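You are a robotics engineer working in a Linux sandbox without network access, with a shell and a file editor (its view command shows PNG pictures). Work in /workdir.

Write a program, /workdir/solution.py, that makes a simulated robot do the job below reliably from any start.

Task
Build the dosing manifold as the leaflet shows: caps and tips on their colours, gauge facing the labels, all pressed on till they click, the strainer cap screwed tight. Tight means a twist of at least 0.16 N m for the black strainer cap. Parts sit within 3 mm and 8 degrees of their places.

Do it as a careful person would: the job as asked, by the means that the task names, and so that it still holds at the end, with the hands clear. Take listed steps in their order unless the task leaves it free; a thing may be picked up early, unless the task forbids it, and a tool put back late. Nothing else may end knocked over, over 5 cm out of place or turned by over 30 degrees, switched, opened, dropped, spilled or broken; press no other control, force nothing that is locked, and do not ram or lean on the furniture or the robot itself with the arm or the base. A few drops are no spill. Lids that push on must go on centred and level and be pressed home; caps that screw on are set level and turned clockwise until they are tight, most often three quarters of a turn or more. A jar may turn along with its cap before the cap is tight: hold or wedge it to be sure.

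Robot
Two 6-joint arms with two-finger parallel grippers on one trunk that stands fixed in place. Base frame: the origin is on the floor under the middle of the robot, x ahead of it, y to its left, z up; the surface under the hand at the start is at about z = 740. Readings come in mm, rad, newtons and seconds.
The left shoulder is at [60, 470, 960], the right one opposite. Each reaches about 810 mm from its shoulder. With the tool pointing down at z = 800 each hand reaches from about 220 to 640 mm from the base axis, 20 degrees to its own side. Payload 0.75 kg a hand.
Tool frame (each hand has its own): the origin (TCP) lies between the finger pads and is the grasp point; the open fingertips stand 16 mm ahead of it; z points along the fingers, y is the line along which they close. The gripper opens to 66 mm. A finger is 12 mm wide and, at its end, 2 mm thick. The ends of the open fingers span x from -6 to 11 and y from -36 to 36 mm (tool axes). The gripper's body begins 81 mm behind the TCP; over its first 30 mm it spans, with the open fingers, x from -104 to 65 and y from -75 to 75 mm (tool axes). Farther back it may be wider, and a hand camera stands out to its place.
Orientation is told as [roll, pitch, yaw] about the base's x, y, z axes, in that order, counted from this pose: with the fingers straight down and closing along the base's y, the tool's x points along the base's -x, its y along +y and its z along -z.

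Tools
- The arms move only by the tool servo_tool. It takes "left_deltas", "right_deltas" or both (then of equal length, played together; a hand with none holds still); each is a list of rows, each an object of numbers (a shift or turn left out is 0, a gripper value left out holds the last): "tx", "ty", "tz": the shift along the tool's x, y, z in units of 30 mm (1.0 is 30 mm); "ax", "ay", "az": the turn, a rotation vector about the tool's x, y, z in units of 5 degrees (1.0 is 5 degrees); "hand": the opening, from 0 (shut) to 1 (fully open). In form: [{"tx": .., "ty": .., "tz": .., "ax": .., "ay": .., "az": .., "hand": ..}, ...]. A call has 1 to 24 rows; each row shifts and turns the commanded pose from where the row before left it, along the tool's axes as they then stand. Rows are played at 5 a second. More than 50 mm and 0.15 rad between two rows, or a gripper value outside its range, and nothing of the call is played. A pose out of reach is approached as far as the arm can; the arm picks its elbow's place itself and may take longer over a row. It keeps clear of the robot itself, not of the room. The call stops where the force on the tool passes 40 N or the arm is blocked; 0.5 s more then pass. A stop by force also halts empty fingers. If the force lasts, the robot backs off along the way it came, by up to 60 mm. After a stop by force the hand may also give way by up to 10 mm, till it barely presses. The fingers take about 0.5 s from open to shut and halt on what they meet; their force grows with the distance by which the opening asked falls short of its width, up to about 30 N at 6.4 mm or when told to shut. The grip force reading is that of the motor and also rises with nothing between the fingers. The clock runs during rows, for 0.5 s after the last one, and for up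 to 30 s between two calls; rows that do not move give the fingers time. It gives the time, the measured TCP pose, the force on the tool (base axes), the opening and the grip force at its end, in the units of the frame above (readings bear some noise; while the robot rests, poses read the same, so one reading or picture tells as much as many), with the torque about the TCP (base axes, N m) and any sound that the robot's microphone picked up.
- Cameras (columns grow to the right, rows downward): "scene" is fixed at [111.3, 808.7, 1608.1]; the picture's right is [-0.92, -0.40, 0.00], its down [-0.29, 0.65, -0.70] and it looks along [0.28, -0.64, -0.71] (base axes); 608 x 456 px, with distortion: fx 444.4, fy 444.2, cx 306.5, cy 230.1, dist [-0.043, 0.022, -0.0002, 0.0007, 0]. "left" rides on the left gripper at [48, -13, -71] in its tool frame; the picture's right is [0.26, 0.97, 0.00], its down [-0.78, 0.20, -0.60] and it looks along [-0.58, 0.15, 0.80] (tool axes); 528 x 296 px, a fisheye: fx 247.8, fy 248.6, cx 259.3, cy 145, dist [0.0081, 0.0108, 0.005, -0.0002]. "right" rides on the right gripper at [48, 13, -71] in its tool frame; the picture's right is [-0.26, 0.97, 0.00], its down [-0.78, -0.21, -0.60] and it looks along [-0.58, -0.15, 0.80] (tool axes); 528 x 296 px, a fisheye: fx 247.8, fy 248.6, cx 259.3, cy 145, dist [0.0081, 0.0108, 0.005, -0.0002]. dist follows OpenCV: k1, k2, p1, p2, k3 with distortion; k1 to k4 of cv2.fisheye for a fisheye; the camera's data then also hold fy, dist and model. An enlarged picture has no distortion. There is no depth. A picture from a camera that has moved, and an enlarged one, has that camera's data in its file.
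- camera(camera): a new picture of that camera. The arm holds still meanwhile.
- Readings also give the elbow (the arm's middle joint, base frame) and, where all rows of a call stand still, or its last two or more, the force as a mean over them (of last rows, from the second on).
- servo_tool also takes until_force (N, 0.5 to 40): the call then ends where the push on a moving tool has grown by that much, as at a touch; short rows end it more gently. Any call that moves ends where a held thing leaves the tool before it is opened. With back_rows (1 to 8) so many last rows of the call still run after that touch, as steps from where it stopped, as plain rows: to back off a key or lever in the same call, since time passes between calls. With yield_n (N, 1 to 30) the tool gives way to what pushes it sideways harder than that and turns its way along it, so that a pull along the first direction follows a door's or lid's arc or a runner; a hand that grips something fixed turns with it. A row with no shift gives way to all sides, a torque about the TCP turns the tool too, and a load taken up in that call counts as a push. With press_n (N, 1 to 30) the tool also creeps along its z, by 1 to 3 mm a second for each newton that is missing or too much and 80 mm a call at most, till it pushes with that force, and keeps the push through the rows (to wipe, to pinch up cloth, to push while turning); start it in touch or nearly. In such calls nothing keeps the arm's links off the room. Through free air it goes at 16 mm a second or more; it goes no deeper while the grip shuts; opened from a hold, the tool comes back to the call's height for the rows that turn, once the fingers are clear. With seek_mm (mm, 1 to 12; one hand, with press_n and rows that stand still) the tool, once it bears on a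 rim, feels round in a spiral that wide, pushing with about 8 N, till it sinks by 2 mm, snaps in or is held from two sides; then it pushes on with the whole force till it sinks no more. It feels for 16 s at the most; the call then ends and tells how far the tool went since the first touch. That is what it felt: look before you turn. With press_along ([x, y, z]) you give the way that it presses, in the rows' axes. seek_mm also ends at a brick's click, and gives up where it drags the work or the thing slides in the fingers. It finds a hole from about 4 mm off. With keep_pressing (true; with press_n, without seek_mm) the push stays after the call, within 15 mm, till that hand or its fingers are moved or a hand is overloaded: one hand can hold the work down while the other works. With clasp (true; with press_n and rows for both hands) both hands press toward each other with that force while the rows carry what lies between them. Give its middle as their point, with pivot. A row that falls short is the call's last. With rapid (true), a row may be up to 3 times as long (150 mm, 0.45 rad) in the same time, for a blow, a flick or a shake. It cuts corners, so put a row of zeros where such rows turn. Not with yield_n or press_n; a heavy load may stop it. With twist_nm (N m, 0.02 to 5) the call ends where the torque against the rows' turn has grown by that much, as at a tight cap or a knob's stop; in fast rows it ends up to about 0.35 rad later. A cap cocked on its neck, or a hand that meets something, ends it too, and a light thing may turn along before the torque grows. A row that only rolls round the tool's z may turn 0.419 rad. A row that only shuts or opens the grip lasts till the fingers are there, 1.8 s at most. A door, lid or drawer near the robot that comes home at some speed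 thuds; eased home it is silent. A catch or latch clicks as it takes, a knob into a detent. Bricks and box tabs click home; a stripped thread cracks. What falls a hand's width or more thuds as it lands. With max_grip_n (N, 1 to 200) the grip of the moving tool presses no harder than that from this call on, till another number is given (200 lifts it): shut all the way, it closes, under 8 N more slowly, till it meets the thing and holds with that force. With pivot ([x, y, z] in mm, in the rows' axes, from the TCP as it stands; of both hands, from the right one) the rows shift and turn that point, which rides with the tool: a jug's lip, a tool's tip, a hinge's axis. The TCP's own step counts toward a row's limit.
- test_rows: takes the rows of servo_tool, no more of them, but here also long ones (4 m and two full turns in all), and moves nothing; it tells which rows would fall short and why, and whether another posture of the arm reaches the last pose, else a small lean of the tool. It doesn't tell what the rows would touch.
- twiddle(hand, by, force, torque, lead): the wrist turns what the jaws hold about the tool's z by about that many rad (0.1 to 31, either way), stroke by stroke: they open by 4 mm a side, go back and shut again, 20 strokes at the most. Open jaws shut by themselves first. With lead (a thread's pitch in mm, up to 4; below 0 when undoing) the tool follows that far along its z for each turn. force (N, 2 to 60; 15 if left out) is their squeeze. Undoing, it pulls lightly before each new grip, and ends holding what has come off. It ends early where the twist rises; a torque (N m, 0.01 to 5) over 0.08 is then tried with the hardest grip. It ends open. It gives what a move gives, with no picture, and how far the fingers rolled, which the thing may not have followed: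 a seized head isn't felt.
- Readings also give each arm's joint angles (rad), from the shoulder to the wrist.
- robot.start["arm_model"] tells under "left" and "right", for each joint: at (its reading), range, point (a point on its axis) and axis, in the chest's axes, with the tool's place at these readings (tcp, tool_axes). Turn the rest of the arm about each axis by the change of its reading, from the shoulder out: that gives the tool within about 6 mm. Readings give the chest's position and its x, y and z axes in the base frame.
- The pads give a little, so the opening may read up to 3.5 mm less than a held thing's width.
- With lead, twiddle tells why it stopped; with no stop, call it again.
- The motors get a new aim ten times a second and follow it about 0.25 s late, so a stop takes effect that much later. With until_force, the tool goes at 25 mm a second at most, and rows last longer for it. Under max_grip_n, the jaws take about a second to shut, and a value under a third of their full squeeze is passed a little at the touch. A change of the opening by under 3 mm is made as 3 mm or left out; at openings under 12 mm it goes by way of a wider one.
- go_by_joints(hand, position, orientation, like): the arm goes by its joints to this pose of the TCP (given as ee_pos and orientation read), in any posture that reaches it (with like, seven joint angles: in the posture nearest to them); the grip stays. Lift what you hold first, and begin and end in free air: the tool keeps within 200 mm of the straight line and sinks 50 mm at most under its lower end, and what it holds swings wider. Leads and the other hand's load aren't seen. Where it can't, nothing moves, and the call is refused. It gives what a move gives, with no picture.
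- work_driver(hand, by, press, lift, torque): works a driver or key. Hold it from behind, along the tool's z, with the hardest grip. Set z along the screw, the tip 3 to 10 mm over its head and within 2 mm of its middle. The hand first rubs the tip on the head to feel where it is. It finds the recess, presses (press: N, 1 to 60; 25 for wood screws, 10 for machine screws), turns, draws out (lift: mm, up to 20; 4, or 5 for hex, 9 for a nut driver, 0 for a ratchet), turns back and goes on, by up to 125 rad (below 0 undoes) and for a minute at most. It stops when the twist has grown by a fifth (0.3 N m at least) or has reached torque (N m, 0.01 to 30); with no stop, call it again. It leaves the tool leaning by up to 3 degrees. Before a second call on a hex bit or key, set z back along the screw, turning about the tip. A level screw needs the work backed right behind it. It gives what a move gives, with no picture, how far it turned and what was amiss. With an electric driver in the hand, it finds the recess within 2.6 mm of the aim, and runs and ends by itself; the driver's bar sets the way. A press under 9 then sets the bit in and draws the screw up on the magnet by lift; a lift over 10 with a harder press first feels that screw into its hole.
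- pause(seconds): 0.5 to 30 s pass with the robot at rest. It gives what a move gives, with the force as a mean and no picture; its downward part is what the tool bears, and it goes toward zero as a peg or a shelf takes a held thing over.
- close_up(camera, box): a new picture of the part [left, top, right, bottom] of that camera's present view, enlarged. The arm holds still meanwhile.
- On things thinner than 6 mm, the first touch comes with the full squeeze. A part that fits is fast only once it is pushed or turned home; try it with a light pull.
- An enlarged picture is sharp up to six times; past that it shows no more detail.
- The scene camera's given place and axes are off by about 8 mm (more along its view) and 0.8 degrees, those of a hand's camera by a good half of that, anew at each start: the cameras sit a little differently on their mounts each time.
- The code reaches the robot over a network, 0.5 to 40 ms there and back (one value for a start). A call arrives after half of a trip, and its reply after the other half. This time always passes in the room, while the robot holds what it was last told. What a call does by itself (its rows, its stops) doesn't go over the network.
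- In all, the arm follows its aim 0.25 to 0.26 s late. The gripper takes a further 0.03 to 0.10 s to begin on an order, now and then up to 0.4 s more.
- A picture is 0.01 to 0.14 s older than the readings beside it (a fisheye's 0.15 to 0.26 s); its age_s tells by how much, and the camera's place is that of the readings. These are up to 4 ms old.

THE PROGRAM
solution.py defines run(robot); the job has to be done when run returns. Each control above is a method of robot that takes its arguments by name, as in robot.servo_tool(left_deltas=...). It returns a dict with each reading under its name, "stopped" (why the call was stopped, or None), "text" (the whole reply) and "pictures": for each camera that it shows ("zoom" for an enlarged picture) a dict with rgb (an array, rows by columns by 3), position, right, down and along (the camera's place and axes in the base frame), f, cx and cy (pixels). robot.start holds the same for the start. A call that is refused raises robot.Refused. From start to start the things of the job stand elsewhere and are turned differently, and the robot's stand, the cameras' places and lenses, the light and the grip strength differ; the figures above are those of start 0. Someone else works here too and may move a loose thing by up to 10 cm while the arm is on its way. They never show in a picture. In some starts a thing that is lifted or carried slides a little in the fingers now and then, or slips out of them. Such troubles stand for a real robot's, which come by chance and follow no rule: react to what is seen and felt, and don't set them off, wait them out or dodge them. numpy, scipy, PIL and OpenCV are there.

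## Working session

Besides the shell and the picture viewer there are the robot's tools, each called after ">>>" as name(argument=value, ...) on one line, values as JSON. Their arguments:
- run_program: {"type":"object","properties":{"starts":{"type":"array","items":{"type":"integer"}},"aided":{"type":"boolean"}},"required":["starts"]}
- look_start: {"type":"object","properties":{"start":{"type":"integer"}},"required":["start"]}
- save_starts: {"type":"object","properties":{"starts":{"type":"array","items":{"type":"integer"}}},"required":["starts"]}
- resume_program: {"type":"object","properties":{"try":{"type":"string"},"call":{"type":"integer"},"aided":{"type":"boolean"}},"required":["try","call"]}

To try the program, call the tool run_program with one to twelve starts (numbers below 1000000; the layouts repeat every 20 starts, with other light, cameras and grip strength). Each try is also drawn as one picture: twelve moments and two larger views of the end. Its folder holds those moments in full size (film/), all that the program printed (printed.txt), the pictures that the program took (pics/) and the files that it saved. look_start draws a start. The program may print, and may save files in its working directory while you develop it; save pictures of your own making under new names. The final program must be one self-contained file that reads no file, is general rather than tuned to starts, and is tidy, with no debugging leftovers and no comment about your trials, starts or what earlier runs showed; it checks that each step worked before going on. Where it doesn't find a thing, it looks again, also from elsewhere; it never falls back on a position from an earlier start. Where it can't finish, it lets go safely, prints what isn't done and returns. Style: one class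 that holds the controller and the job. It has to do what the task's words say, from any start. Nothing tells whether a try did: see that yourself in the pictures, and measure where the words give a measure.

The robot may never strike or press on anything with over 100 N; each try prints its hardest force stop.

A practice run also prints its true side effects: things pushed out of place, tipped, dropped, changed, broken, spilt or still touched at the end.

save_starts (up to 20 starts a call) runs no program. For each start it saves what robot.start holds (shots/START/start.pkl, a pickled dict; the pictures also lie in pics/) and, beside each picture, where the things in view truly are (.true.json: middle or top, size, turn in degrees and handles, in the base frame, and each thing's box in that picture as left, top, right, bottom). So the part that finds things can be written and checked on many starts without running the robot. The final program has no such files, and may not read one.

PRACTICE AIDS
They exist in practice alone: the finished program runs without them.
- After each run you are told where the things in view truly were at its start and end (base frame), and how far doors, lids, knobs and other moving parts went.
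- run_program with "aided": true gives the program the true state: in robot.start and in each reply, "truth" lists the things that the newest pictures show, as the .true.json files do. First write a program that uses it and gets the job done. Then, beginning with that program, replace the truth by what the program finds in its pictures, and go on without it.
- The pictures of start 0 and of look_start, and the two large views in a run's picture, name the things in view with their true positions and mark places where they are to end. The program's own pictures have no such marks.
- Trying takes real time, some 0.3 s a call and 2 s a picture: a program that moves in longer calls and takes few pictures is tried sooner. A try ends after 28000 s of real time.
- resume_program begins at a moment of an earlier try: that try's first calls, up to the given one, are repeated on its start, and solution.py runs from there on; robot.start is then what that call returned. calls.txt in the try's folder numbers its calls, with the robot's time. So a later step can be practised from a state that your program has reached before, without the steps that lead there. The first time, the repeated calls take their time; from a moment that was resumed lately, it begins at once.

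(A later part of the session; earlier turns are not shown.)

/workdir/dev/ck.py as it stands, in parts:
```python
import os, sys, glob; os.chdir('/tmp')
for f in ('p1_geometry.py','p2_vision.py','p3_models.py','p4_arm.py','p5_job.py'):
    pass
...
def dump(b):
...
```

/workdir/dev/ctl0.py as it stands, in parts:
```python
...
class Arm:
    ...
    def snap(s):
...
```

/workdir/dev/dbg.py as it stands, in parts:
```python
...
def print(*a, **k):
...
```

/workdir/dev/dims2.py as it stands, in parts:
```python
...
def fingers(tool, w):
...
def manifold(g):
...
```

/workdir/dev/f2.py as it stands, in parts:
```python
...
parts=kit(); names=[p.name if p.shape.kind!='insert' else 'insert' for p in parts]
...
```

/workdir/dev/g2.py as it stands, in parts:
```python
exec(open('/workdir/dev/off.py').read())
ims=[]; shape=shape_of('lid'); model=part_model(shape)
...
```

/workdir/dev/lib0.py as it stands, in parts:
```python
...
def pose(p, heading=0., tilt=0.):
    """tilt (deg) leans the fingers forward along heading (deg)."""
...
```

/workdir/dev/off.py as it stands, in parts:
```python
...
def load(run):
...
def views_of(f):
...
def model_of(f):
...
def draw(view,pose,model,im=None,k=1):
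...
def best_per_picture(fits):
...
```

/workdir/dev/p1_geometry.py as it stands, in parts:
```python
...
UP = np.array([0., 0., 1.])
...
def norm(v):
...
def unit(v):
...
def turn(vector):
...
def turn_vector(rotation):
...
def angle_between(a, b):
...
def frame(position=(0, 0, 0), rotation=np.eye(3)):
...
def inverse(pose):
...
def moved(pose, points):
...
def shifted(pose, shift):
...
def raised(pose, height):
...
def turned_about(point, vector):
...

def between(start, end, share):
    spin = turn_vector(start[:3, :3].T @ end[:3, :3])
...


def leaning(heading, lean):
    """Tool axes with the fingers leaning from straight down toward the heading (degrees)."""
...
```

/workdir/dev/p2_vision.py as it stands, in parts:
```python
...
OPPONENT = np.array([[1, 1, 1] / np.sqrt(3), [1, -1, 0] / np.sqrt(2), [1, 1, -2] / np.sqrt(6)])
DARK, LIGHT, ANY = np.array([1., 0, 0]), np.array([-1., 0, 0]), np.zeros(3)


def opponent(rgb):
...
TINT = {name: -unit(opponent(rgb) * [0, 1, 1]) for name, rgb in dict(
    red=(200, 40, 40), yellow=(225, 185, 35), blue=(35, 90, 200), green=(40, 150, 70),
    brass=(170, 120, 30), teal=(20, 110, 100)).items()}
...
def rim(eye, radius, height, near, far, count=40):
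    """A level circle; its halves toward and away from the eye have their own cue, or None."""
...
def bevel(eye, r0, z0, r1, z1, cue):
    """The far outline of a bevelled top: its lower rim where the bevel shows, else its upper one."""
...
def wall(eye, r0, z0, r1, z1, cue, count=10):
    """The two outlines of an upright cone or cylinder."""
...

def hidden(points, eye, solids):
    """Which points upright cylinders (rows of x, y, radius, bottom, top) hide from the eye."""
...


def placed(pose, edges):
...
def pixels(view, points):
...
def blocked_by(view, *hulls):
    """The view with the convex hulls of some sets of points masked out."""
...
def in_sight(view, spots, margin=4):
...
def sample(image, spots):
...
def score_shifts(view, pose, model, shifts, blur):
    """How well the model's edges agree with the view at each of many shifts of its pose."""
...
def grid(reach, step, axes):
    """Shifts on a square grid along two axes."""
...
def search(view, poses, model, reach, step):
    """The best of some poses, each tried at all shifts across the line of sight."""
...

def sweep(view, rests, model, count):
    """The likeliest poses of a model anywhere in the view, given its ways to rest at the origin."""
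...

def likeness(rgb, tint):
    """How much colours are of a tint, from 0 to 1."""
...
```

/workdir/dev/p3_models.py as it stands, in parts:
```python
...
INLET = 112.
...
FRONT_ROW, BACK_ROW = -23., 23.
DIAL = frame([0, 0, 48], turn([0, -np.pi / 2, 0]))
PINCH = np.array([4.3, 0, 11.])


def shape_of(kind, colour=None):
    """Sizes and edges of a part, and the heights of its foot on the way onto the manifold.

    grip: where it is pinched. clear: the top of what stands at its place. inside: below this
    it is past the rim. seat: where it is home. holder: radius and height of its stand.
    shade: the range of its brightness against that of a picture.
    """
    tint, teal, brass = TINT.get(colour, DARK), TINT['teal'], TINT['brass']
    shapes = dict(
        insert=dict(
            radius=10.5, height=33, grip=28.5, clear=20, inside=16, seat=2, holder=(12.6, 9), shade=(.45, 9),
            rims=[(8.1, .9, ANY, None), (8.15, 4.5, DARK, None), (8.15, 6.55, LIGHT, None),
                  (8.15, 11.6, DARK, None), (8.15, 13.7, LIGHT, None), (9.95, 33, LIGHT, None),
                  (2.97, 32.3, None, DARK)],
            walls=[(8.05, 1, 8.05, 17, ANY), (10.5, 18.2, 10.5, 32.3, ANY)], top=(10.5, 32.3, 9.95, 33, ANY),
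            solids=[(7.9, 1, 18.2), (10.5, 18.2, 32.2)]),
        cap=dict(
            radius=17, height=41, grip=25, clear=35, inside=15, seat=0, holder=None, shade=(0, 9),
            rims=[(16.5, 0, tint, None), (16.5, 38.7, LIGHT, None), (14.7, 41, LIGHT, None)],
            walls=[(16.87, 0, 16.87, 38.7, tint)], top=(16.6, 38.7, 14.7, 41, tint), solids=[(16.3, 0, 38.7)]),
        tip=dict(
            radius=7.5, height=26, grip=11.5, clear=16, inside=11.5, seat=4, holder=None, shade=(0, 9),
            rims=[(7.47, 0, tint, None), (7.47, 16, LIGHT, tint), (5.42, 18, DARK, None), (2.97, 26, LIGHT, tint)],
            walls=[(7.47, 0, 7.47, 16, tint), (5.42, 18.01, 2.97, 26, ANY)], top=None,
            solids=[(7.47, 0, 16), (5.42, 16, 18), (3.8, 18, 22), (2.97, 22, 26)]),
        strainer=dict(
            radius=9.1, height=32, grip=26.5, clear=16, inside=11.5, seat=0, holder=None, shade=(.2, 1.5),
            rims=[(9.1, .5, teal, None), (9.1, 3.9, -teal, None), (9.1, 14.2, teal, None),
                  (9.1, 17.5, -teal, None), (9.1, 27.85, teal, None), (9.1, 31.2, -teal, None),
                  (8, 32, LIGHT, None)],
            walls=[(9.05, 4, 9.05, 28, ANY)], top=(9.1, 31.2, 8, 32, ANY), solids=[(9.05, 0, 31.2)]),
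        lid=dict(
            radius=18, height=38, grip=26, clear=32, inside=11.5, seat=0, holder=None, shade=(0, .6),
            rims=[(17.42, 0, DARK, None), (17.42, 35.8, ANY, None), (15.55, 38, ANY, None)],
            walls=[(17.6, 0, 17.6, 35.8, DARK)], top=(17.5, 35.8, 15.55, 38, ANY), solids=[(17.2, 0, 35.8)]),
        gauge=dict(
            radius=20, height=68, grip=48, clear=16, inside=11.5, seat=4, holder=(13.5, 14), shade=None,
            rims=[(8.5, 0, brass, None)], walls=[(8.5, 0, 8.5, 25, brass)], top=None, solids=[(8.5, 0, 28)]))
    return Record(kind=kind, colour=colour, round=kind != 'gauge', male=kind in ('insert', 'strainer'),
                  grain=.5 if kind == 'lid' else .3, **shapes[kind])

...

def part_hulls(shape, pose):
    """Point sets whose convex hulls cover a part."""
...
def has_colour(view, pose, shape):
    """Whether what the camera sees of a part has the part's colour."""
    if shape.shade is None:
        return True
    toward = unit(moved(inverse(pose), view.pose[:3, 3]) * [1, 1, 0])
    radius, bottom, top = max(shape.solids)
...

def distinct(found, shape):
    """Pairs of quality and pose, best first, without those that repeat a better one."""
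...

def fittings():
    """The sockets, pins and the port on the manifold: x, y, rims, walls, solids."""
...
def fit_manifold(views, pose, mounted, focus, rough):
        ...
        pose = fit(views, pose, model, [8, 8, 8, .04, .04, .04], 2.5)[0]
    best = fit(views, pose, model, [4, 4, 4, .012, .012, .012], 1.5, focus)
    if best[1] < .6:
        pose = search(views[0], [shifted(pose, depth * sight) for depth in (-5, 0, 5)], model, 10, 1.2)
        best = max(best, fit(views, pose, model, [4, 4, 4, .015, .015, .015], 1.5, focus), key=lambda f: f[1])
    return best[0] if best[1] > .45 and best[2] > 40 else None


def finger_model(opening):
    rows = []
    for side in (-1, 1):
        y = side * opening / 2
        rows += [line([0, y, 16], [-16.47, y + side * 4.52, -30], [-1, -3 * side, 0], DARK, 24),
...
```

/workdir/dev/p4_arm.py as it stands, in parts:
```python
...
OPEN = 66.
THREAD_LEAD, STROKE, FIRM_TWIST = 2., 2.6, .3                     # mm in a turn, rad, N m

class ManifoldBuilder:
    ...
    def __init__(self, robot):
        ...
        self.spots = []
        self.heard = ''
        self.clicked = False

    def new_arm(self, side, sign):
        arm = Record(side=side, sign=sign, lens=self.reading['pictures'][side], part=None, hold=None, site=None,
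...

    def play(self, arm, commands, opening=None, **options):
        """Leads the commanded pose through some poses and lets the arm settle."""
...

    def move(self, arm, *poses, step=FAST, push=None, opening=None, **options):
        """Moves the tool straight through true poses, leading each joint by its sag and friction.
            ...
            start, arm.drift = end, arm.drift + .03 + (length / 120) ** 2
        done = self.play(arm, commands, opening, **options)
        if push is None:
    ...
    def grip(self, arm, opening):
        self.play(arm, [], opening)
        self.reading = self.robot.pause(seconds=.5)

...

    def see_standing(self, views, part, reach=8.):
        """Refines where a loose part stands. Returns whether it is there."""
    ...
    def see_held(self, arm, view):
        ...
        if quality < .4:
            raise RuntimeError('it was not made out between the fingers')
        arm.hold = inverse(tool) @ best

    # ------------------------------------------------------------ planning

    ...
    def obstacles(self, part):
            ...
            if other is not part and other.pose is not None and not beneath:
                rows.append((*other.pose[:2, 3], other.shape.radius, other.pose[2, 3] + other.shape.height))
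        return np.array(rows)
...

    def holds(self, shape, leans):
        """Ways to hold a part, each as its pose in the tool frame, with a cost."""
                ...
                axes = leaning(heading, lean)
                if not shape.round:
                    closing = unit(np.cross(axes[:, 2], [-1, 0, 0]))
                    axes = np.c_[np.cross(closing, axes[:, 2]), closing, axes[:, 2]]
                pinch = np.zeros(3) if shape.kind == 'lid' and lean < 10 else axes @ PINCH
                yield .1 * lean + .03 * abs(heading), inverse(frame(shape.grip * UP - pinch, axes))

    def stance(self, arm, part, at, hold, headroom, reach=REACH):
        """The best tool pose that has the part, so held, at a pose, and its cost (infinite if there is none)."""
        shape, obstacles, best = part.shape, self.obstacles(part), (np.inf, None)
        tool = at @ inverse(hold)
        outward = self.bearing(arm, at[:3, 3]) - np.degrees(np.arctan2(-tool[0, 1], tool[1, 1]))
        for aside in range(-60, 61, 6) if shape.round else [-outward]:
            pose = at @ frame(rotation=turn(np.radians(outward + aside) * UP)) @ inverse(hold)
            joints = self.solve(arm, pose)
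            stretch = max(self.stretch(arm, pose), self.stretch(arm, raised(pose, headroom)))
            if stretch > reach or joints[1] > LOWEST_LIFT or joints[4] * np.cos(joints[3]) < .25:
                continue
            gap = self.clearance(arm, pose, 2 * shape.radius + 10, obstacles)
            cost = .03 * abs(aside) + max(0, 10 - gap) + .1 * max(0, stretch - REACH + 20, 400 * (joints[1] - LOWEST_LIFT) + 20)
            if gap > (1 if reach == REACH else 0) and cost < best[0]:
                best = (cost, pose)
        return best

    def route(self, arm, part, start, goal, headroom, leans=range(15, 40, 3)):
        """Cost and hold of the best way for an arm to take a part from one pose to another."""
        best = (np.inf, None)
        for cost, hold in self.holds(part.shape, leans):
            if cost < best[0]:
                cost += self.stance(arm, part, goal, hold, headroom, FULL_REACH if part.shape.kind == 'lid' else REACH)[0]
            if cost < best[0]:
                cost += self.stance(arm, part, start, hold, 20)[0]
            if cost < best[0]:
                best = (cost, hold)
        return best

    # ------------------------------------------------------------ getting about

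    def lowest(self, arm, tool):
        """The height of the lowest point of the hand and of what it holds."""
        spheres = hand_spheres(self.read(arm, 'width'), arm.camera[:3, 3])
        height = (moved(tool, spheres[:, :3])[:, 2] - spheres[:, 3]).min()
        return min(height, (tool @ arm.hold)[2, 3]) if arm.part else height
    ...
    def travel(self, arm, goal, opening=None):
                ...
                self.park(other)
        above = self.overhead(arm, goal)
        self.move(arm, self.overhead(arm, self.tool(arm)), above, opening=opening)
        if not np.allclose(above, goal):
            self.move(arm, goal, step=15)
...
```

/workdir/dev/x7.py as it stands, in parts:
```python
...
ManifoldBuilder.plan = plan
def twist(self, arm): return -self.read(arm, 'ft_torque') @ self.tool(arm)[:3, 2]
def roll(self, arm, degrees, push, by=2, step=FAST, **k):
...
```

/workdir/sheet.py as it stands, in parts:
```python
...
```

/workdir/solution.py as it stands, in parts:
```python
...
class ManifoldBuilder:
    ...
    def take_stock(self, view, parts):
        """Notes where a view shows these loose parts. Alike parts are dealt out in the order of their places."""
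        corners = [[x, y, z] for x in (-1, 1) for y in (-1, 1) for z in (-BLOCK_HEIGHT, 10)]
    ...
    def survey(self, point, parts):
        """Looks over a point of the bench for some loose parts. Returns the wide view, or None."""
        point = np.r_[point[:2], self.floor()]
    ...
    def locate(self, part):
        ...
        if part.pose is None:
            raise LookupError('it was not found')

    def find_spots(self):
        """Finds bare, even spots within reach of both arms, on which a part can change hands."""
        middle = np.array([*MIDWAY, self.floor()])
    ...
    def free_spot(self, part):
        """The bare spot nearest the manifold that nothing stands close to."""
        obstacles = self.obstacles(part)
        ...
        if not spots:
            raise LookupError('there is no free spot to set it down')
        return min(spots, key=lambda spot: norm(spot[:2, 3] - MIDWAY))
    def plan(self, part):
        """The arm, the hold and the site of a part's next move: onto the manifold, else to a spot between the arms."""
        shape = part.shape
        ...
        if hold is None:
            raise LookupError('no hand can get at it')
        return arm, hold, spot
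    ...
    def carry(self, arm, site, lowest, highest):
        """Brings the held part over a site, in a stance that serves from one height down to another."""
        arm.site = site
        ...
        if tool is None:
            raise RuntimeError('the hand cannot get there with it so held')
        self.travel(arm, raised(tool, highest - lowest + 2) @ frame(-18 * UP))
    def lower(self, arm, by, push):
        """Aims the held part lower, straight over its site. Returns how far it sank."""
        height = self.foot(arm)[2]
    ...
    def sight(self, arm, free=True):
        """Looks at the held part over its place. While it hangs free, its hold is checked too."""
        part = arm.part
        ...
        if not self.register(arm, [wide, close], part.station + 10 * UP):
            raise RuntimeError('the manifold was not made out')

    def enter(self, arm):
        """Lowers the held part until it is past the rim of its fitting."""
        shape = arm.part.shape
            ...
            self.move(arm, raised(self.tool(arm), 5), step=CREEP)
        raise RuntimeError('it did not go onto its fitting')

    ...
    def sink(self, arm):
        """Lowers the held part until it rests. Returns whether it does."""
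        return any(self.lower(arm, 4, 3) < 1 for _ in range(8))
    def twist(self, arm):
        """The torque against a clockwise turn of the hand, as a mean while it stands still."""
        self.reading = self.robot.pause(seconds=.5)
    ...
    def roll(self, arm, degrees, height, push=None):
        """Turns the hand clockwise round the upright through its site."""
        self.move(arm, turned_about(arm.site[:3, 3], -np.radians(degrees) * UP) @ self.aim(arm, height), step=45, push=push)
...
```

```bash
cd /workdir/runs; awk '/CHECKPOINT.* red cap/,/^== yellow cap/' 025_start24/log.txt | cut -c1-150 | grep -v "fit_manifold\|see_held" | tail -n +40; cat > /tmp/t5.py <<'EOF'
import re,glob
for run in sorted(glob.glob('/workdir/runs/025_*')):
    out=[]
    for l in open(run+'/log.txt'):
        if l.startswith('=='): cur=l.split(' lean')[0][3:]; tries=0; last=''
        if 'push 0.5 ' in l and not l.rstrip().endswith('  '): 
            if re.search(r'\]$',l.strip()) and 'd 4 ' not in l: tries+=1
        m=re.search(r'push (\d+) .*snap.*\[ *(\S+) +(\S+) +(\S+)\]$',l.strip())
        if m: last='%s:%s'%(m[1],m[4])
        if l.startswith(' FINAL') and (tries>1 or 'cap' in cur and 'strainer' not in cur): out.append('%s%s %s'%(re.sub('insert for the |socket','',cur),' x%d'%tries if tries>1 else '',last))
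    print(run[-2:],', '.join(out))
EOF
python /tmp/t5.py
```

```text
    move 407 r d 2  err [-0.5  0.5  1.2] F [13.9 13.4 -3.0] w 32.4  [-0.5  0.5 39.2]
    move 408 r d 1  err [-0.3 -0.3 -1.6] F [5.9 5.2 3.9] w 32.4  [-0.2 -0.4 36.4]
   SIGHT foot [-0.4 -0.4 36.5] tilt [-0.2  0.0] grip at [-0.5 -0.4 24.1] lean 22.0 stretch 578
    move 411 r d 20 push 0.5 err [-0.2 -0.2  0.9] F [4.7 5.4 3.4] w 32.4  [-0.3 -0.3 17.9]
    move 413 r d 3 push 2 err [-0.2 -0.4  0.0] F [3.3 4.0 3.9] w 32.4  [-0.2 -0.5 14.9]
    move 414 r d 3 push 4 err [-0.5 -0.9 -2.9] F [8.4 8.9 4.4] w 32.4  [-0.5 -1.0  9.0]
    move 416 r d 3 push 4 err [-0.6 -0.8 -1.3] F [5.4 4.8 6.4] w 32.4  [-0.6 -0.8  4.7]
    move 417 r d 3 push 4 err [-0.4 -0.8 -0.3] F [-8.4 -8.2  5.8] w 32.4  [-0.3 -0.8  1.3]
    move 419 r d 3 push 4 err [ 0.0 -0.3  2.9] F [3.8 3.8 9.9] w 32.4  [ 0.2 -0.2  1.3]
    move 420 r d 3 push 8 err [ 0.1 -0.3  2.6] F [ 5.1  5.3 13.9] w 32.4  [ 0.2 -0.2  0.8]
    move 422 r d 3 push 12 err [ 0.5 -0.1  2.7] F [ 9.4  9.0 17.9] w 32.4  [0.6 0.1 0.6]
    move 423 r d 3 push 16 err [-0.4 -1.1  1.2] F [-2.9 -3.6 21.0] w 32.4  [-0.5 -1.1 -1.3]
    move 425 r d 3 push 16 err [-0.8 -1.4 -0.4] F [-4.9 -6.0 20.5] w 32.4  [-0.9 -1.5 -4.7]
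    move 426 r d 3 push 16 err [-1.0 -1.6 -0.7] F [ 0.0  1.0 19.8] w 32.4  [-1.2 -1.9 -8.4]
    move 428 r d 4 push 16 err [-1.0 -1.4  0.9] F [ 4.2  5.2 22.5] w 32.2  [ -1.2  -1.5 -10.5]
    move 430 r d 3 push 16 err [-0.8 -1.2  2.7] F [ 0.2 -0.6 22.9] w 31.9  [ -0.9  -1.3 -10.8]
    move 431 r d 3 push 20 err [-0.8 -1.5  1.0] F [-6.6 -6.2 23.7] w 31.9 ['heard: snap'] [ -1.0  -1.5 -12.8]
 seated True [ -1.0  -1.5 -12.8]
    move 432 r d 0 push 0 err [-0.3  0.2  0.2] F [10.9  9.4 -1.9] w 31.9  
    move 437 r d 12  err [-0.4 -0.1 -0.1] F [ 0.7  1.0 -7.3] w 43.9  
      fit inspect cap [94] q 0.20 94 d [-0.1 -0.2 -0.2]
 FINAL red cap 0.20 [ -1.4  -1.8 -12.8] [-0.4  0.6 21.1]
NOT HOME red cap True
  CHECKPOINT 279 yellow cap
== yellow cap left lean 39 [460.4 146.6 745.6] [512.4 -65.3 789.5] t 437
20 red cap right 16:-0.6, yellow cap right 8:-0.8, blue cap right x2 16:-0.9, green cap right 12:-0.7, gauge right x2 12:3.4
21 red cap right 16:-0.7, yellow cap right 8:-0.6, blue cap right 8:-0.2, green cap right 8:-0.3
22 red cap right 12:-1.3, yellow cap left 12:-1.1, blue cap right x2 12:-0.4, green cap right 8:-0.7
23 red cap right 12:-0.1, yellow cap right 12:-0.5, blue cap right 16:-0.1, green cap right 12:-1.0
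24 red cap right x2 20:-12.8, yellow cap left 12:-0.7, blue cap right 16:-0.6, green cap right 8:-0.7, blue tip left x2 
25 red cap right 8:-0.3, yellow cap right 8:-0.3, blue cap right 12:-0.3, green cap right 8:-1.0
26 red cap right 16:-0.8, yellow cap right 12:-0.6, blue cap right 12:-0.6, green cap right 16:-1.9
27 red cap right 12:-0.0, yellow cap right 8:-0.1, blue cap right 12:-0.3, green cap right 4:-0.4
28 green  right x2 , red cap right 8:0.0, yellow cap right 4:-0.3, blue cap right 8:-0.7, green cap right 8:-0.2
29 red cap right 16:-1.4, yellow cap right 8:-0.2, blue cap right 12:-0.1, green cap right 12:-1.1, gauge left x2 12:3.7
30 red cap right 12:-0.4, yellow cap left 8:-0.1, blue cap right 12:-0.5, green cap right x2 12:-0.9
31 red cap right 12:-0.4, yellow cap right 12:-0.2, blue cap right 16:-0.4, green cap right 12:-0.6
```

```bash
cd /workdir/runs; cat > /tmp/t6.py <<'EOF'
import re,glob,sys,numpy as np
for run in sorted(glob.glob('/workdir/runs/'+sys.argv[1])):
    out=[]; prev=None
    for l in open(run+'/log.txt'):
        if l.startswith('=='):
            cur=l.split(' lean')[0][3:]; nums=[float(x) for x in re.findall(r'-?\d+\.\d',l)]
            if prev and prev[0]==cur and 'strainer cap' not in cur: out.append('REPLAN %s %s->%s'%(cur,prev[1][:2],nums[:2]))
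            prev=(cur,nums); g=None
        m=re.search(r'grip at \[ *(\S+) +(\S+) +(\S+)\] lean (\S+)',l)
        if m:
            n=np.array([float(x) for x in m.groups()])
            if g is not None and (np.linalg.norm(n[:3]-g[:3])>1.8 or abs(n[3]-g[3])>3): out.append('JUMP %s %s->%s'%(cur,g,n))
            if g is None and np.hypot(*n[:2])>1.8 and 'strainer cap' not in cur: out.append('OFF %s %s'%(cur,n))
            g=n
        if 'heard' in l and 'snap' not in l: out.append(l.strip()[:200])
    print(run[-2:],'; '.join(out))
EOF
python /tmp/t6.py '025_*'; cat 025_start20/calls.txt | head -5;  grep -h "^== " 025*/log.txt | awk '{for(i=1;i<=NF;i++) if($i=="lean"){s=""; for(j=2;j<i;j++) s=s" "$j; print s, $(i+1)}}' | sort | uniq -c | awk '{printf "%s;", $0}' | tr -s ' '
```

```text
20 
21 
22 OFF yellow cap left [-1.6 -0.9 25.  38.7]
23 
24 OFF yellow cap left [-1.7 -0.6 24.6 39.1]
25 
26 
27 OFF insert for the yellow socket left [ 1.4 -1.3 29.1 39.2]
28 JUMP insert for the green socket right [-0.3  0.3 28.7 15.8]->[ 0.3  0.2 28.3 20.5]; REPLAN red cap right [452.2, -271.1]->[489.6, -324.6]
29 REPLAN green cap right [349.7, 0.2]->[349.5, 0.2]; REPLAN green cap right [349.5, 0.2]->[349.5, 0.1]; REPLAN green cap right [349.5, 0.1]->[349.5, 0.2]; REPLAN green cap right [349.5, 0.2]->[349.5, 0.2]; REPLAN green cap right [349.5, 0.2]->[349.6, 0.3]; REPLAN green cap right [349.6, 0.3]->[349.7, 0.2]
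30 OFF insert for the red socket left [ 3.8 -1.6 26.1 24.8]
31 
1 5.3 s servo_tool
2 7.7 s servo_tool
3 7.7 s close_up
4 13.0 s servo_tool
5 13.0 s close_up
 12 blue cap right 15; 1 blue tip left 12; 1 blue tip left 36; 10 blue tip left 39; 1 blue tip right 15; 1 gauge left 18; 1 gauge left 21; 2 gauge right 24; 4 gauge right 33; 1 gauge right 36; 12 green cap left 12; 18 green cap right 15; 12 green tip right 15; 11 insert for the blue socket right 15; 12 insert for the green socket right 15; 9 insert for the red socket left 27; 3 insert for the red socket left 30; 12 insert for the yellow socket left 39; 6 red cap right 21; 7 red cap right 24; 1 red tip left 15; 11 red tip left 18; 9 strainer cap left 3; 12 strainer cap left 6; 1 strainer cap right 30; 7 strainer cap right 33; 4 strainer cap right 36; 9 strainer left 36; 3 strainer left 39; 9 yellow cap left 12; 3 yellow cap left 39; 8 yellow cap right 15; 1 yellow cap right 18; 12 yellow tip right 15;
```

```bash
cd /workdir/runs; awk '/^== green cap left/,/^== red tip/' 025_start29/log.txt | grep "see_standing\|==" | cut -c1-120 | head -30; awk '/^== insert for the red/,/^== insert for the yellow/' 025_start30/log.txt | cut -c1-130 | head -22; cat > /tmp/t7.py <<'EOF'
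import os
exec(open('/workdir/dev/off.py').read())
import cv2,collections
out=[]; stat=collections.defaultdict(list)
for s in range(20,32):
    pics,fits=load('025_start%d'%s)
    for f in best_per_picture([f for f in fits if f.caller in('see_standing','see_held')]):
        stat[(f.caller,)+f.what[1:3]].append(f.q)
        if f.q<.56 and len(out)<12 and sum(o[1]==s for o in out)<3:
            v=views_of(f)[0]; im=draw(v,f.pose,model_of(f)); cv2.putText(im,'%d %s %.2f'%(s,f.caller,f.q),(5,25),0,.8,(255,255,255),2); fn='/tmp/o%d.png'%len(out); cv2.imwrite(fn,im[...,::-1]); out.append((fn,s))
for k,v in sorted(stat.items(),key=str): print(k,len(v),np.percentile(v,[0,10,50]))
os.system('python /workdir/sheet.py /tmp/sheet.png 4 0.8 '+' '.join(o[0] for o in out))
EOF
python /tmp/t7.py
```

```text
== green cap left lean 12 [430.2 229.8 748.8] [350.0   0.0 749.4] t 612
      fit see_standing cap [131] q 0.58 96 d [ 0.4  0.2 -0.2]
      fit see_standing cap [132] q 0.55 94 d [ 0.1  0.4 -0.2]
      fit see_standing cap [133] q 0.55 94 d [-0.1  0.2 -0.1]
      fit see_standing cap [136] q 0.44 94 d [ 0.0 -0.1 -0.4]
== green cap right lean 15 [349.7   0.2 739.4] [ 515.5 -162.9  789.4] t 668
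      fit see_standing cap [140] q 0.51 94 d [ 0.7  0.7 -1.7]
      fit see_standing cap [141] q 0.51 94 d [ 0.4  0.5 -0.5]
      fit see_standing cap [142] q 0.48 94 d [ 0.2 -0.2  0.3]
== green cap right lean 15 [349.5   0.2 739.4] [ 515.5 -162.9  789.4] t 693
      fit see_standing cap [146] q 0.52 94 d [-1.2 -1.5  3.0]
      fit see_standing cap [147] q 0.51 94 d [0.4 0.3 0.0]
      fit see_standing cap [148] q 0.47 92 d [-0.3 -0.3  0.1]
== green cap right lean 15 [349.5   0.1 739.5] [ 515.5 -162.9  789.4] t 721
      fit see_standing cap [152] q 0.52 94 d [-1.1 -1.2  2.7]
      fit see_standing cap [153] q 0.53 94 d [ 0.3 -0.0 -0.0]
      fit see_standing cap [154] q 0.49 93 d [-0.2 -0.3  0.3]
== green cap right lean 15 [349.5   0.2 739.5] [ 515.5 -162.9  789.4] t 750
      fit see_standing cap [158] q 0.52 94 d [ 0.8  1.2 -2.0]
      fit see_standing cap [159] q 0.51 94 d [ 0.4  0.1 -0.1]
      fit see_standing cap [160] q 0.46 92 d [ 0.2 -0.2  0.3]
== green cap right lean 15 [349.5   0.2 739.3] [ 515.5 -162.9  789.4] t 781
      fit see_standing cap [164] q 0.48 94 d [ 0.8  0.8 -2.3]
== green cap right lean 15 [349.6   0.3 739.1] [ 515.5 -162.9  789.4] t 802
      fit see_standing cap [168] q 0.50 94 d [ 0.6  0.9 -1.6]
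== green cap right lean 15 [349.7   0.2 739.0] [ 515.5 -162.9  789.4] t 823
      fit see_standing cap [172] q 0.53 94 d [ 0.7  0.9 -1.6]
      fit see_standing cap [173] q 0.53 94 d [ 0.3  0.0 -0.2]
      fit see_standing cap [174] q 0.51 93 d [0.1 0.0 0.3]
== red tip left lean 18 [507.7 233.5 746.8] [459.3   2.0 789.4] t 892
== insert for the red socket left lean 27 [612.5 208.6 749.9] [509.0  -4.5 790.9] t 71
    move 76 l d 409  err [ 1.5 -2.5  0.7] F [-7.4  3.6  3.0] w 35.0  
    move 78 l d 23  err [-1.3  1.6  0.8] F [ 0.6 -1.4  3.7] w 35.0  
      fit see_standing insert [17] q 0.98 114 d [ 0.5 -0.5 -0.7]
    move 86 l d 45  err [-0.3  1.7 -1.5] F [-11.6   5.6   5.1] w 35.0  
      fit see_standing insert [18] q 0.98 117 d [-0.2 -0.1  0.1]
    move 88 l d 17  err [0.9 1.2 0.7] F [-13.7   5.8   4.0] w 35.0  
    move 89 l d 2  err [-0.8  1.9 -2.8] F [ 4.4 -1.3  2.9] w 35.0  
    move 90 l d 3  err [ 0.5 -0.4  1.8] F [ 3.4 -1.2 -5.8] w 35.0  
    move 92 l d 2  err [-0.7  0.5 -1.7] F [ 0.9 -1.3  3.4] w 35.0  
    move 93 l d 2  err [ 0.6  0.6 -0.6] F [16.4 -6.8 -6.4] w 35.0  
      fit see_standing insert [19] q 0.95 118 d [-0.5  0.1  0.2]
    move 98 l d 25  err [-0.3  0.3 -3.0] F [ 2.6 -0.6 -9.0] w 18.5  
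      fit see_held insert [20] q 0.92 153 d [0.6 1.0 0.0]
    move 102 l d 248  err [-1.4 -0.6  0.1] F [-12.7  14.6  -1.2] w 18.5  [-7.2  5.3 55.8]
    move 104 l d 13  err [0.3 0.3 1.0] F [ 0.8 -1.5  5.0] w 18.5  [-5.3  6.2 44.0]
      fit see_held insert [21] q 0.82 144 d [-2.8  2.3  1.3]
      fit fit_manifold  [22, 21] q 0.93 950 d [ 0.8  2.6 -1.8]
   SIGHT foot [-7.5  5.3 47.1] tilt [-2.1  1.7] grip at [ 3.8 -1.6 26.1] lean 24.8 stretch 561
    move 106 l d 22  err [ 1.3  0.2 -0.9] F [-15.8  15.8  -0.2] w 18.5  [ 1.2  0.3 27.1]
    move 108 l d 4  err [0.7 0.0 3.4] F [ 15.8 -16.4  -2.5] w 18.5  [ 0.6  0.0 26.4]
      fit see_held insert [23] q 0.81 145 d [-0.1 -0.1  0.3]
('see_held', 'cap', 'blue') 53 [0.46 0.61 0.82]
('see_held', 'cap', 'green') 71 [0.5  0.59 0.77]
('see_held', 'cap', 'red') 47 [0.63 0.7  0.84]
('see_held', 'cap', 'yellow') 64 [0.53 0.61 0.84]
('see_held', 'gauge', None) 40 [0.72 0.77 0.81]
('see_held', 'insert', None) 176 [0.81 0.88 0.92]
('see_held', 'lid', None) 121 [0.78 0.86 0.92]
('see_held', 'strainer', None) 47 [0.85 0.89 0.92]
('see_held', 'tip', 'blue') 51 [0.8  0.83 0.86]
('see_held', 'tip', 'green') 39 [0.77 0.8  0.85]
('see_held', 'tip', 'red') 50 [0.64 0.69 0.76]
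('see_held', 'tip', 'yellow') 49 [0.74 0.77 0.89]
('see_standing', 'cap', 'blue') 36 [0.53 0.6  0.84]
('see_standing', 'cap', 'green') 99 [0.44 0.51 0.74]
('see_standing', 'cap', 'red') 36 [0.61 0.65 0.85]
('see_standing', 'cap', 'yellow') 73 [0.56 0.61 0.82]
('see_standing', 'gauge', None) 31 [0.89 0.92 0.96]
('see_standing', 'insert', None) 147 [0.59 0.86 0.94]
('see_standing', 'lid', None) 131 [0.74 0.85 0.93]
('see_standing', 'strainer', None) 36 [0.89 0.91 0.95]
('see_standing', 'tip', 'blue') 42 [0.79 0.82 0.88]
('see_standing', 'tip', 'green') 36 [0.78 0.81 0.88]
('see_standing', 'tip', 'red') 36 [0.83 0.85 0.88]
('see_standing', 'tip', 'yellow') 36 [0.85 0.86 0.92]
```

View /tmp/sheet.png

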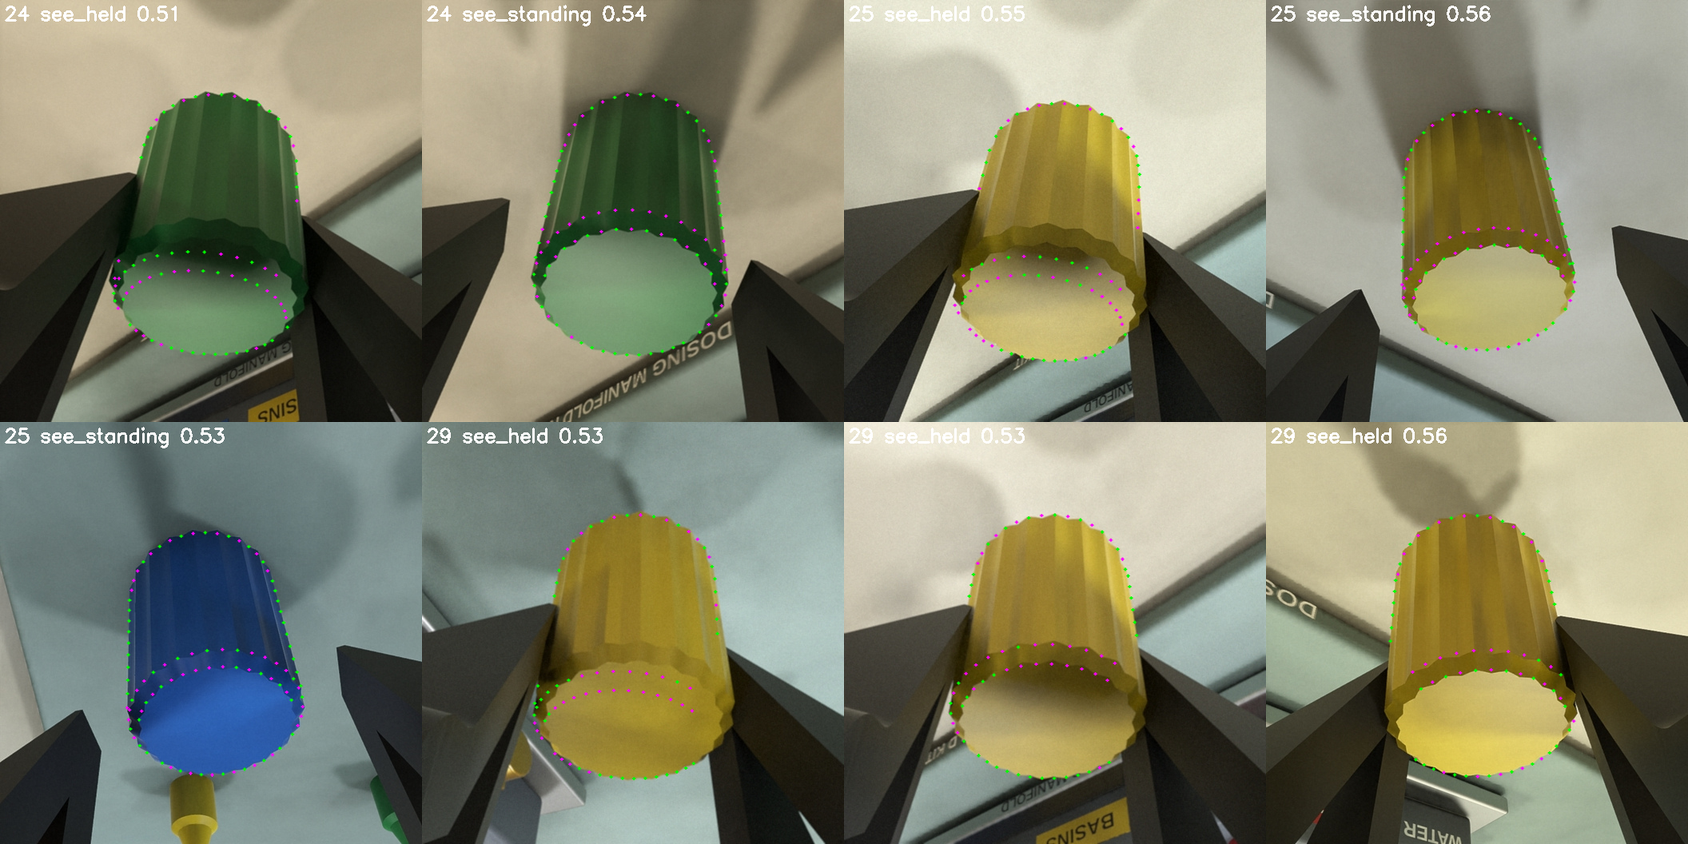

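```bash
cd /workdir/dev; cat > /tmp/t8.py <<'EOF'
import os
exec(open('/workdir/dev/off.py').read())
import cv2,collections
F=[]
for s in range(20,32):
    pics,fits=load('025_start%d'%s)
    seen=set()
    for f in fits:
        if f.caller=='see_held':
            first=f.views[0][0] not in seen; seen.add(f.views[0][0])
            sh=shape_of(*f.what[1:3]); d=moved(f.pose,sh.grip*UP)-moved(f.start,sh.grip*UP)
            if first and norm(d)>2.2: print(s,f.views[0][0],f.what[1:3],'%.2f'%f.q,d,'tilt %.1f'%angle_between(f.pose[:3,2],f.start[:3,2]))
            f.first=first
        if f.caller in('see_held','see_standing','inspect') and f.what[1]=='cap' and s in (21,24,25,29): F.append((f,views_of(f)))
def variant(colour,cue,grain):
    sh=shape_of('cap',colour); sh.grain=grain; t=TINT[colour]
    sh.rims=[(16.5,0,t,None),(16.5,38.7,cue[0],None),(14.7,41,cue[1],None)]
    return sh
for name,cue,grain in [('now',(LIGHT,LIGHT),.3),('L.5',(LIGHT,LIGHT),.5),('A.5',(ANY,ANY),.5),('AL.5',(ANY,LIGHT),.5),('AL.6',(ANY,LIGHT),.6)]:
    q=collections.defaultdict(list)
    for f,v in F:
        sh=variant(f.what[2],cue,grain)
        if f.caller=='see_held': r=fit_part(v,f.start,sh,None,3,.06,1); key='held' if f.first else 'alt_far' if angle_between(r[0][:3,2],last[:3,2])>6 else 'alt_near'
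        elif f.caller=='see_standing': r=fit_part(v,f.start,sh,None,5,.01); key='stand'
        else: continue
        if key=='held': last,lq=r[0],r[1]
        q[key].append(r[1]-lq if key=='alt_far' else r[1])
    print(name,{k:np.percentile(v,[0,10,50,100]) for k,v in q.items() if k!='alt_near'})
EOF
python /tmp/t8.py; python - <<'EOF'
import pickle
st=pickle.load(open('/workdir/shots/0/start.pkl','rb'))
print([ (j['range']) for j in st['arm_model']['left']['joints']] if 'joints' in st['arm_model']['left'] else st['arm_model']['left'])
EOF
```

```text
28 91 ('cap', 'yellow') 0.66 [ 0.58 -0.78 -3.43] tilt 3.1
30 21 ('insert', None) 0.82 [-2.78  2.33  1.29] tilt 2.7
now {'stand': array([0.45, 0.51, 0.61, 0.9 ]), 'held': array([0.46, 0.54, 0.68, 0.95]), 'alt_far': array([-0.57, -0.44, -0.23,  0.07])}
L.5 {'stand': array([0.6 , 0.69, 0.8 , 0.96]), 'held': array([0.6 , 0.7 , 0.84, 1.  ]), 'alt_far': array([-0.63, -0.48, -0.26,  0.08])}
A.5 {'stand': array([0.7 , 0.74, 0.85, 1.  ]), 'held': array([0.73, 0.79, 0.89, 1.  ]), 'alt_far': array([-0.71, -0.55, -0.34, -0.01])}
AL.5 {'stand': array([0.66, 0.75, 0.85, 1.  ]), 'held': array([0.69, 0.76, 0.87, 0.99]), 'alt_far': array([-0.65, -0.5 , -0.31,  0.01])}
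AL.6 {'stand': array([0.75, 0.84, 0.91, 1.  ]), 'held': array([0.78, 0.85, 0.93, 1.  ]), 'alt_far': array([-0.67, -0.53, -0.34, -0.03])}
{'at': [-0.562, 0.01239, 0.0, 1.52193, -0.00349, 1.61146, -0.562], 'range': [[-3.05433, 3.05433], [-1.81514, 1.22173], [0.0, 0.0], [0.03491, 3.10669], [-3.05433, 3.05433], [-1.8326, 2.19911], [-3.05433, 3.05433]], 'point': [[60.0, 470.0, -48.1], [60.0, 470.0, 0.0], [60.0, 470.0, 0.0], [113.5, 503.7, 299.2], [282.7, 610.2, 306.5], [367.2, 663.5, 310.2], [366.7, 663.5, 205.4]], 'axis': [[0.0, 0.0, -1.0], [-0.5329, 0.8462, 0.0], [0.0, 0.0, 0.0], [-0.5329, 0.8462, 0.0], [-0.8456, -0.5325, -0.0364], [-0.533, 0.8461, 0.0034], [0.0054, -0.0007, 1.0]], 'slides': [False, False, False, False, False, False, False], 'tcp': [366.2, 663.6, 110.4], 'tool_axes': [[-1.0, -0.001, 0.0046], [-0.001, 1.0, 0.0007], [-0.0046, 0.0007, -1.0]]}
```

```bash
cd /workdir/dev; mkdir -p old5; cp p?_*.py dbg.py old5/; grep -h "fit find_camera" ../runs/025*/log.txt | awk '{printf "%s ", $5}'; python - <<'EOF'
import re
def sub(path, old, new, count=1):
    s=open(path).read(); assert s.count(old)>=1, (path, old); open(path,'w').write(s.replace(old,new) if count==0 else s.replace(old,new,count))

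# ---- geometry
sub('p1_geometry.py','''def between(start, end, share):''','''def upright(pose):
    return pose[2, 2] > .9


def between(start, end, share):''')

# ---- vision
sub('p2_vision.py','''def hidden(points, eye, solids):''','''def silhouette(eye, profile, cue):
    """The outline and the creases of a turned body, given as pairs of radius and height, seen from anywhere."""
    rows = [wall(eye, *low, *high, cue) for low, high in zip(profile, profile[1:]) if high[1] - low[1] > 5]
    corners = np.array([(0, profile[0][1]), *profile, (0, profile[-1][1])])
    for corner, steps in zip(profile, zip(np.diff(corners, axis=0), np.diff(corners, axis=0)[1:])):
        ring = rim(eye, *corner, ANY, ANY)
        normals = unit(np.array([rise * ring[:, 6:9] - widening * UP for widening, rise in steps]))
        shows = ((eye - ring[:, :3]) * normals).sum(-1) > 0
        ring[:, 6:9], ring[shows.sum(0) == 1, 9:] = unit(normals.sum(0)), cue
        rows.append(ring[shows.any(0)])
    return np.vstack(rows)


def hidden(points, eye, solids):''')
s=open('p2_vision.py').read()
a,b=s.index('def sweep('),s.index('def likeness(')
s=s[:a]+'''def sweep(view, rest, model):
    """Pairs of score and pose of a model in each patch of the view's nearer ground, given how it rests at the origin."""
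    shifts, found = grid(18, 2, np.eye(2, 3)), []
    cells = grid(SIGHT, 38, np.eye(2, 3)) + [*view.pose[:2, 3], 0]
    points = cells + rest[:3, 3]
    for cell in cells[in_sight(view, pixels(view, points), -25) & (norm(points - view.pose[:3, 3]) < SIGHT)]:
        scores = score_shifts(view, shifted(rest, cell), model, shifts, 1.1)
        found.append((scores.max(), shifted(rest, cell + shifts[scores.argmax()])))
    return found


'''+s[b:]
s=s.replace('''DARK, LIGHT, ANY = np.array([1., 0, 0]), np.array([-1., 0, 0]), np.zeros(3)
''','''DARK, LIGHT, ANY = np.array([1., 0, 0]), np.array([-1., 0, 0]), np.zeros(3)
SIGHT = 480.  # farther off, a part is too small to be told
''')
open('p2_vision.py','w').write(s)

# ---- models
s=open('p3_models.py').read()
a,b=s.index('def shape_of('),s.index('def part_hulls(')
s=s[:a]+'''def shape_of(kind, colour=None):
    """Sizes and edges of a part, and the heights of its foot on the way onto the manifold.

    grip: where it is pinched. clear: the top of what stands at its place. inside: below this
    it is past the rim. seat: where it is home. holder: radius and height of its stand.
    shade: the range of its brightness against that of a picture. rims, walls and top are its
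    edges as it stands; profile, cue and bore (the hole in its foot) serve for any other view.
    """
    tint, teal, brass = TINT.get(colour, DARK), TINT['teal'], TINT['brass']
    shapes = dict(
        insert=dict(
            radius=10.5, height=33, grip=28.5, clear=20, inside=16, seat=2, holder=(12.6, 9), shade=(.45, 9),
            rims=[(8.1, .9, ANY, None), (8.15, 4.5, DARK, None), (8.15, 6.55, LIGHT, None),
                  (8.15, 11.6, DARK, None), (8.15, 13.7, LIGHT, None), (9.95, 33, LIGHT, None),
                  (2.97, 32.3, None, DARK)],
            walls=[(8.05, 1, 8.05, 17, ANY), (10.5, 18.2, 10.5, 32.3, ANY)], top=(10.5, 32.3, 9.95, 33, ANY),
            profile=[(8, .3), (8, 18), (10.5, 18), (10.5, 32.7)], cue=ANY, bore=3,
            solids=[(7.9, 1, 18.2), (10.5, 18.2, 32.2)]),
        cap=dict(
            radius=17, height=41, grip=25, clear=35, inside=15, seat=0, holder=None, shade=(0, 9),
            rims=[(16.5, 0, tint, None), (16.5, 38.7, ANY, None), (14.7, 41, ANY, None)],
            walls=[(16.87, 0, 16.87, 38.7, tint)], top=(16.6, 38.7, 14.7, 41, tint),
            profile=[(16.7, 0), (16.7, 38.7), (14.7, 41)], cue=tint, bore=12.7, solids=[(16.3, 0, 38.7)]),
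        tip=dict(
            radius=7.5, height=26, grip=11.5, clear=16, inside=11.5, seat=4, holder=None, shade=(0, 9),
            rims=[(7.47, 0, tint, None), (7.47, 16, LIGHT, tint), (5.42, 18, DARK, None), (2.97, 26, LIGHT, tint)],
            walls=[(7.47, 0, 7.47, 16, tint), (5.42, 18.01, 2.97, 26, ANY)], top=None,
            profile=[(7.47, 0), (7.47, 16), (5.42, 18), (2.97, 26)], cue=tint, bore=3.3,
            solids=[(7.47, 0, 16), (5.42, 16, 18), (3.8, 18, 22), (2.97, 22, 26)]),
        strainer=dict(
            radius=9.1, height=32, grip=26.5, clear=16, inside=11.5, seat=0, holder=None, shade=(.2, 1.5),
            rims=[(9.1, .5, teal, None), (9.1, 3.9, -teal, None), (9.1, 14.2, teal, None),
                  (9.1, 17.5, -teal, None), (9.1, 27.85, teal, None), (9.1, 31.2, -teal, None),
                  (8, 32, LIGHT, None)],
            walls=[(9.05, 4, 9.05, 28, ANY)], top=(9.1, 31.2, 8, 32, ANY),
            profile=[(9.1, .3), (9.1, 31.5)], cue=ANY, bore=7.5, solids=[(9.05, 0, 31.2)]),
        lid=dict(
            radius=18, height=38, grip=26, clear=32, inside=11.5, seat=0, holder=None, shade=(0, .6),
            rims=[(17.42, 0, DARK, None), (17.42, 35.8, ANY, None), (15.55, 38, ANY, None)],
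            walls=[(17.6, 0, 17.6, 35.8, DARK)], top=(17.5, 35.8, 15.55, 38, ANY),
            profile=[(17.5, 0), (17.5, 35.8), (15.55, 38)], cue=DARK, bore=13.3, solids=[(17.2, 0, 35.8)]),
        gauge=dict(
            radius=20, height=68, grip=48, clear=16, inside=11.5, seat=4, holder=(13.5, 14), shade=None,
            rims=[(8.5, 0, brass, None)], walls=[(8.5, 0, 8.5, 25, brass)], top=None,
            profile=[(8.5, 0), (8.5, 25)], cue=brass, bore=3.3, solids=[(8.5, 0, 28)]))
    return Record(kind=kind, colour=colour, round=kind != 'gauge', male=kind in ('insert', 'strainer'),
                  grain=.5 if kind in ('cap', 'lid') else .3, **shapes[kind])


def kit():
    """The parts in the leaflet's order, each with its place on the manifold.

    A part is loose, held, set on its fitting or home. It is fast once it has clicked or is tight.
    """
    insert = shape_of('insert')
    rows = [(f'insert for the {line} socket', insert, BACK_ROW, y) for line, y in LINES.items()]
    rows += [(f'{line} cap', shape_of('cap', line), BACK_ROW, y) for line, y in LINES.items()]
    rows += [(f'{line} tip', shape_of('tip', line), FRONT_ROW, y) for line, y in LINES.items()]
    rows += [('strainer', shape_of('strainer'), FRONT_ROW, INLET), ('strainer cap', shape_of('lid'), FRONT_ROW, INLET),
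             ('gauge', shape_of('gauge'), BACK_ROW, INLET)]
    return [Record(name=name, shape=shape, station=np.array([x, y, 0.]), state='loose', fast=False, fallen=False,
                   pose=None, quality=0., last=None) for name, shape, x, y in rows]


def middle(shape, pose):
    return moved(pose, shape.height / 2 * UP)


def resting(shape, heading=0, tilt=0):
    """A part's pose on the ground at the origin, with its top tipped by right angles toward a heading (degrees)."""
    height = shape.height / 2 if tilt % 180 == 0 else shape.radius if shape.round else CASE_HALF_DEPTH
    rotation = turn(np.radians(heading) * UP) @ turn([0, np.radians(tilt), 0])
    return frame(height * UP, rotation) @ frame(-shape.height / 2 * UP)


def ways_to_rest(shape, fallen):
    rests = [resting(shape, heading) for heading in ([0] if shape.round else range(0, 360, 30))]
    if fallen:
        rests += [resting(shape, heading, tilt) for heading in range(0, 360, 20) for tilt in (90, -90)[:2 - shape.round]]
        rests += [resting(shape, 0, 180)] * shape.round
    return rests


def turned_edges(eye, rims, walls):
    return np.vstack([rim(eye, *entry) for entry in rims] + [wall(eye, *entry) for entry in walls])


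def part_model(shape, pose, sunk_in=None):
    """Edges of a part in about this pose, less those hidden by a ring (radius, height) that it stands in."""
    rings = [(sunk_in[0], -5, sunk_in[1])] if sunk_in and upright(pose) else []
    solids = [(0, 0, *solid) for solid in shape.solids + rings]

    def edges(eye):
        if upright(pose) and eye[2] > shape.height + 10:
            rows = [turned_edges(eye, shape.rims, shape.walls)] + ([bevel(eye, *shape.top)] if shape.top else [])
        else:
            rows = [silhouette(eye, shape.profile, shape.cue)] + [rim(eye, shape.bore, 0, ANY, ANY)] * int(eye[2] < -10)
        rows = np.vstack(rows)
        rows = rows[~hidden(rows[:, :3], eye, solids)]
        if shape.round:
            return rows
        eye = moved(inverse(DIAL), eye)
        dial, face = LIGHT if eye[2] > 15 else None, np.sign(eye[2]) * CASE_HALF_DEPTH
        case = turned_edges(eye, [(17.68, 9.55, dial, dial, 56), (20, face, None, DARK), (20, -face, DARK, None)],
                            [(20, -8, 20, 8, DARK)])
        rows = np.vstack([placed(inverse(DIAL), rows), case])
        return placed(DIAL, rows[~hidden(rows[:, :3], eye, [(0, 0, 19.9, -8.6, 8.6)])])
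    return edges


def fit_part(view, pose, shape, sunk_in, shift, tilt, reach=1.2):
    """Fits a part whose place and tilt are known within so many mm and rad."""
    spread = [shift] * 3 + [tilt, tilt, 1e-4 if shape.round else .12]
    return fit([view], pose, part_model(shape, pose, sunk_in), spread, reach, shape.grip * UP, shape.grain)


def fit_mounted(view, seat, shape):
    """The pose and quality of a part that stands on its fitting, however high over its seat."""
    model = part_model(shape, seat, (12.5, shape.clear - shape.seat + 1) if shape.male else None)
    spread = [.4, .4, 3, .02, .02, 1e-4 if shape.round else .2]
    fits = [fit([view], raised(seat, height), model, spread, 1.2, grain=shape.grain)[:2]
            for height in np.arange(0, shape.inside - shape.seat, 2.5)]
    return max(fits, key=lambda entry: entry[1] - .01 * (entry[0][2, 3] - seat[2, 3]))


'''+s[b:]
s=s.replace('''DIAL = frame([0, 0, 48], turn([0, -np.pi / 2, 0]))
PINCH = np.array([4.3, 0, 11.])''','''DIAL = frame([0, 0, 48], turn([0, -np.pi / 2, 0]))
CASE_HALF_DEPTH = 8.8
PINCH, FINGERTIP = np.array([4.3, 0, 11.]), np.array([9.8, 0, 16.])''')
s=s.replace('''    if shape.shade is None:
        return True
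''','''    if not shape.round:
        sight = unit(moved(inverse(pose @ DIAL), view.pose[:3, 3]))
        face = moved(pose @ DIAL, grid(8, 4, np.eye(2, 3)) + np.sign(sight[2]) * CASE_HALF_DEPTH * UP)
        pale = np.median(sample(view.rgb, pixels(view, face))) > .5 * np.percentile(view.rgb, 70)
        return abs(sight[2]) < .15 or pale == (sight[2] > 0)
''')
a,b=s.index('def distinct('),s.index('def fittings(')
s=s[:a]+'''def best_first(found):
    return sorted(found, key=lambda entry: -entry[0])


def distinct(found, shape):
    """Pairs of quality and pose, best first, without those that repeat a better one."""
    found = best_first(found)
    return [entry for k, entry in enumerate(found)
            if all(norm(middle(shape, entry[1]) - middle(shape, other)) > 1.6 * shape.radius for _, other in found[:k])]


def detect(view, shape, rests):
    """The parts of a shape that a view shows, resting in one of some ways, as pairs of quality and pose."""
    swept = [entry for rest in rests for entry in sweep(view, rest, part_model(shape, rest, shape.holder))]
    found = []
    for _, pose in best_first(swept)[:7 + len(rests)]:
        pose, quality, count = fit_part(view, pose, shape, shape.holder, 3, .01 if upright(pose) else .15, 2)
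        edges = part_model(shape, pose, shape.holder)(moved(inverse(pose), view.pose[:3, 3]))
        quality *= min(1, count / len(edges) / .85)
        if quality > .6 and has_colour(view, pose, shape):
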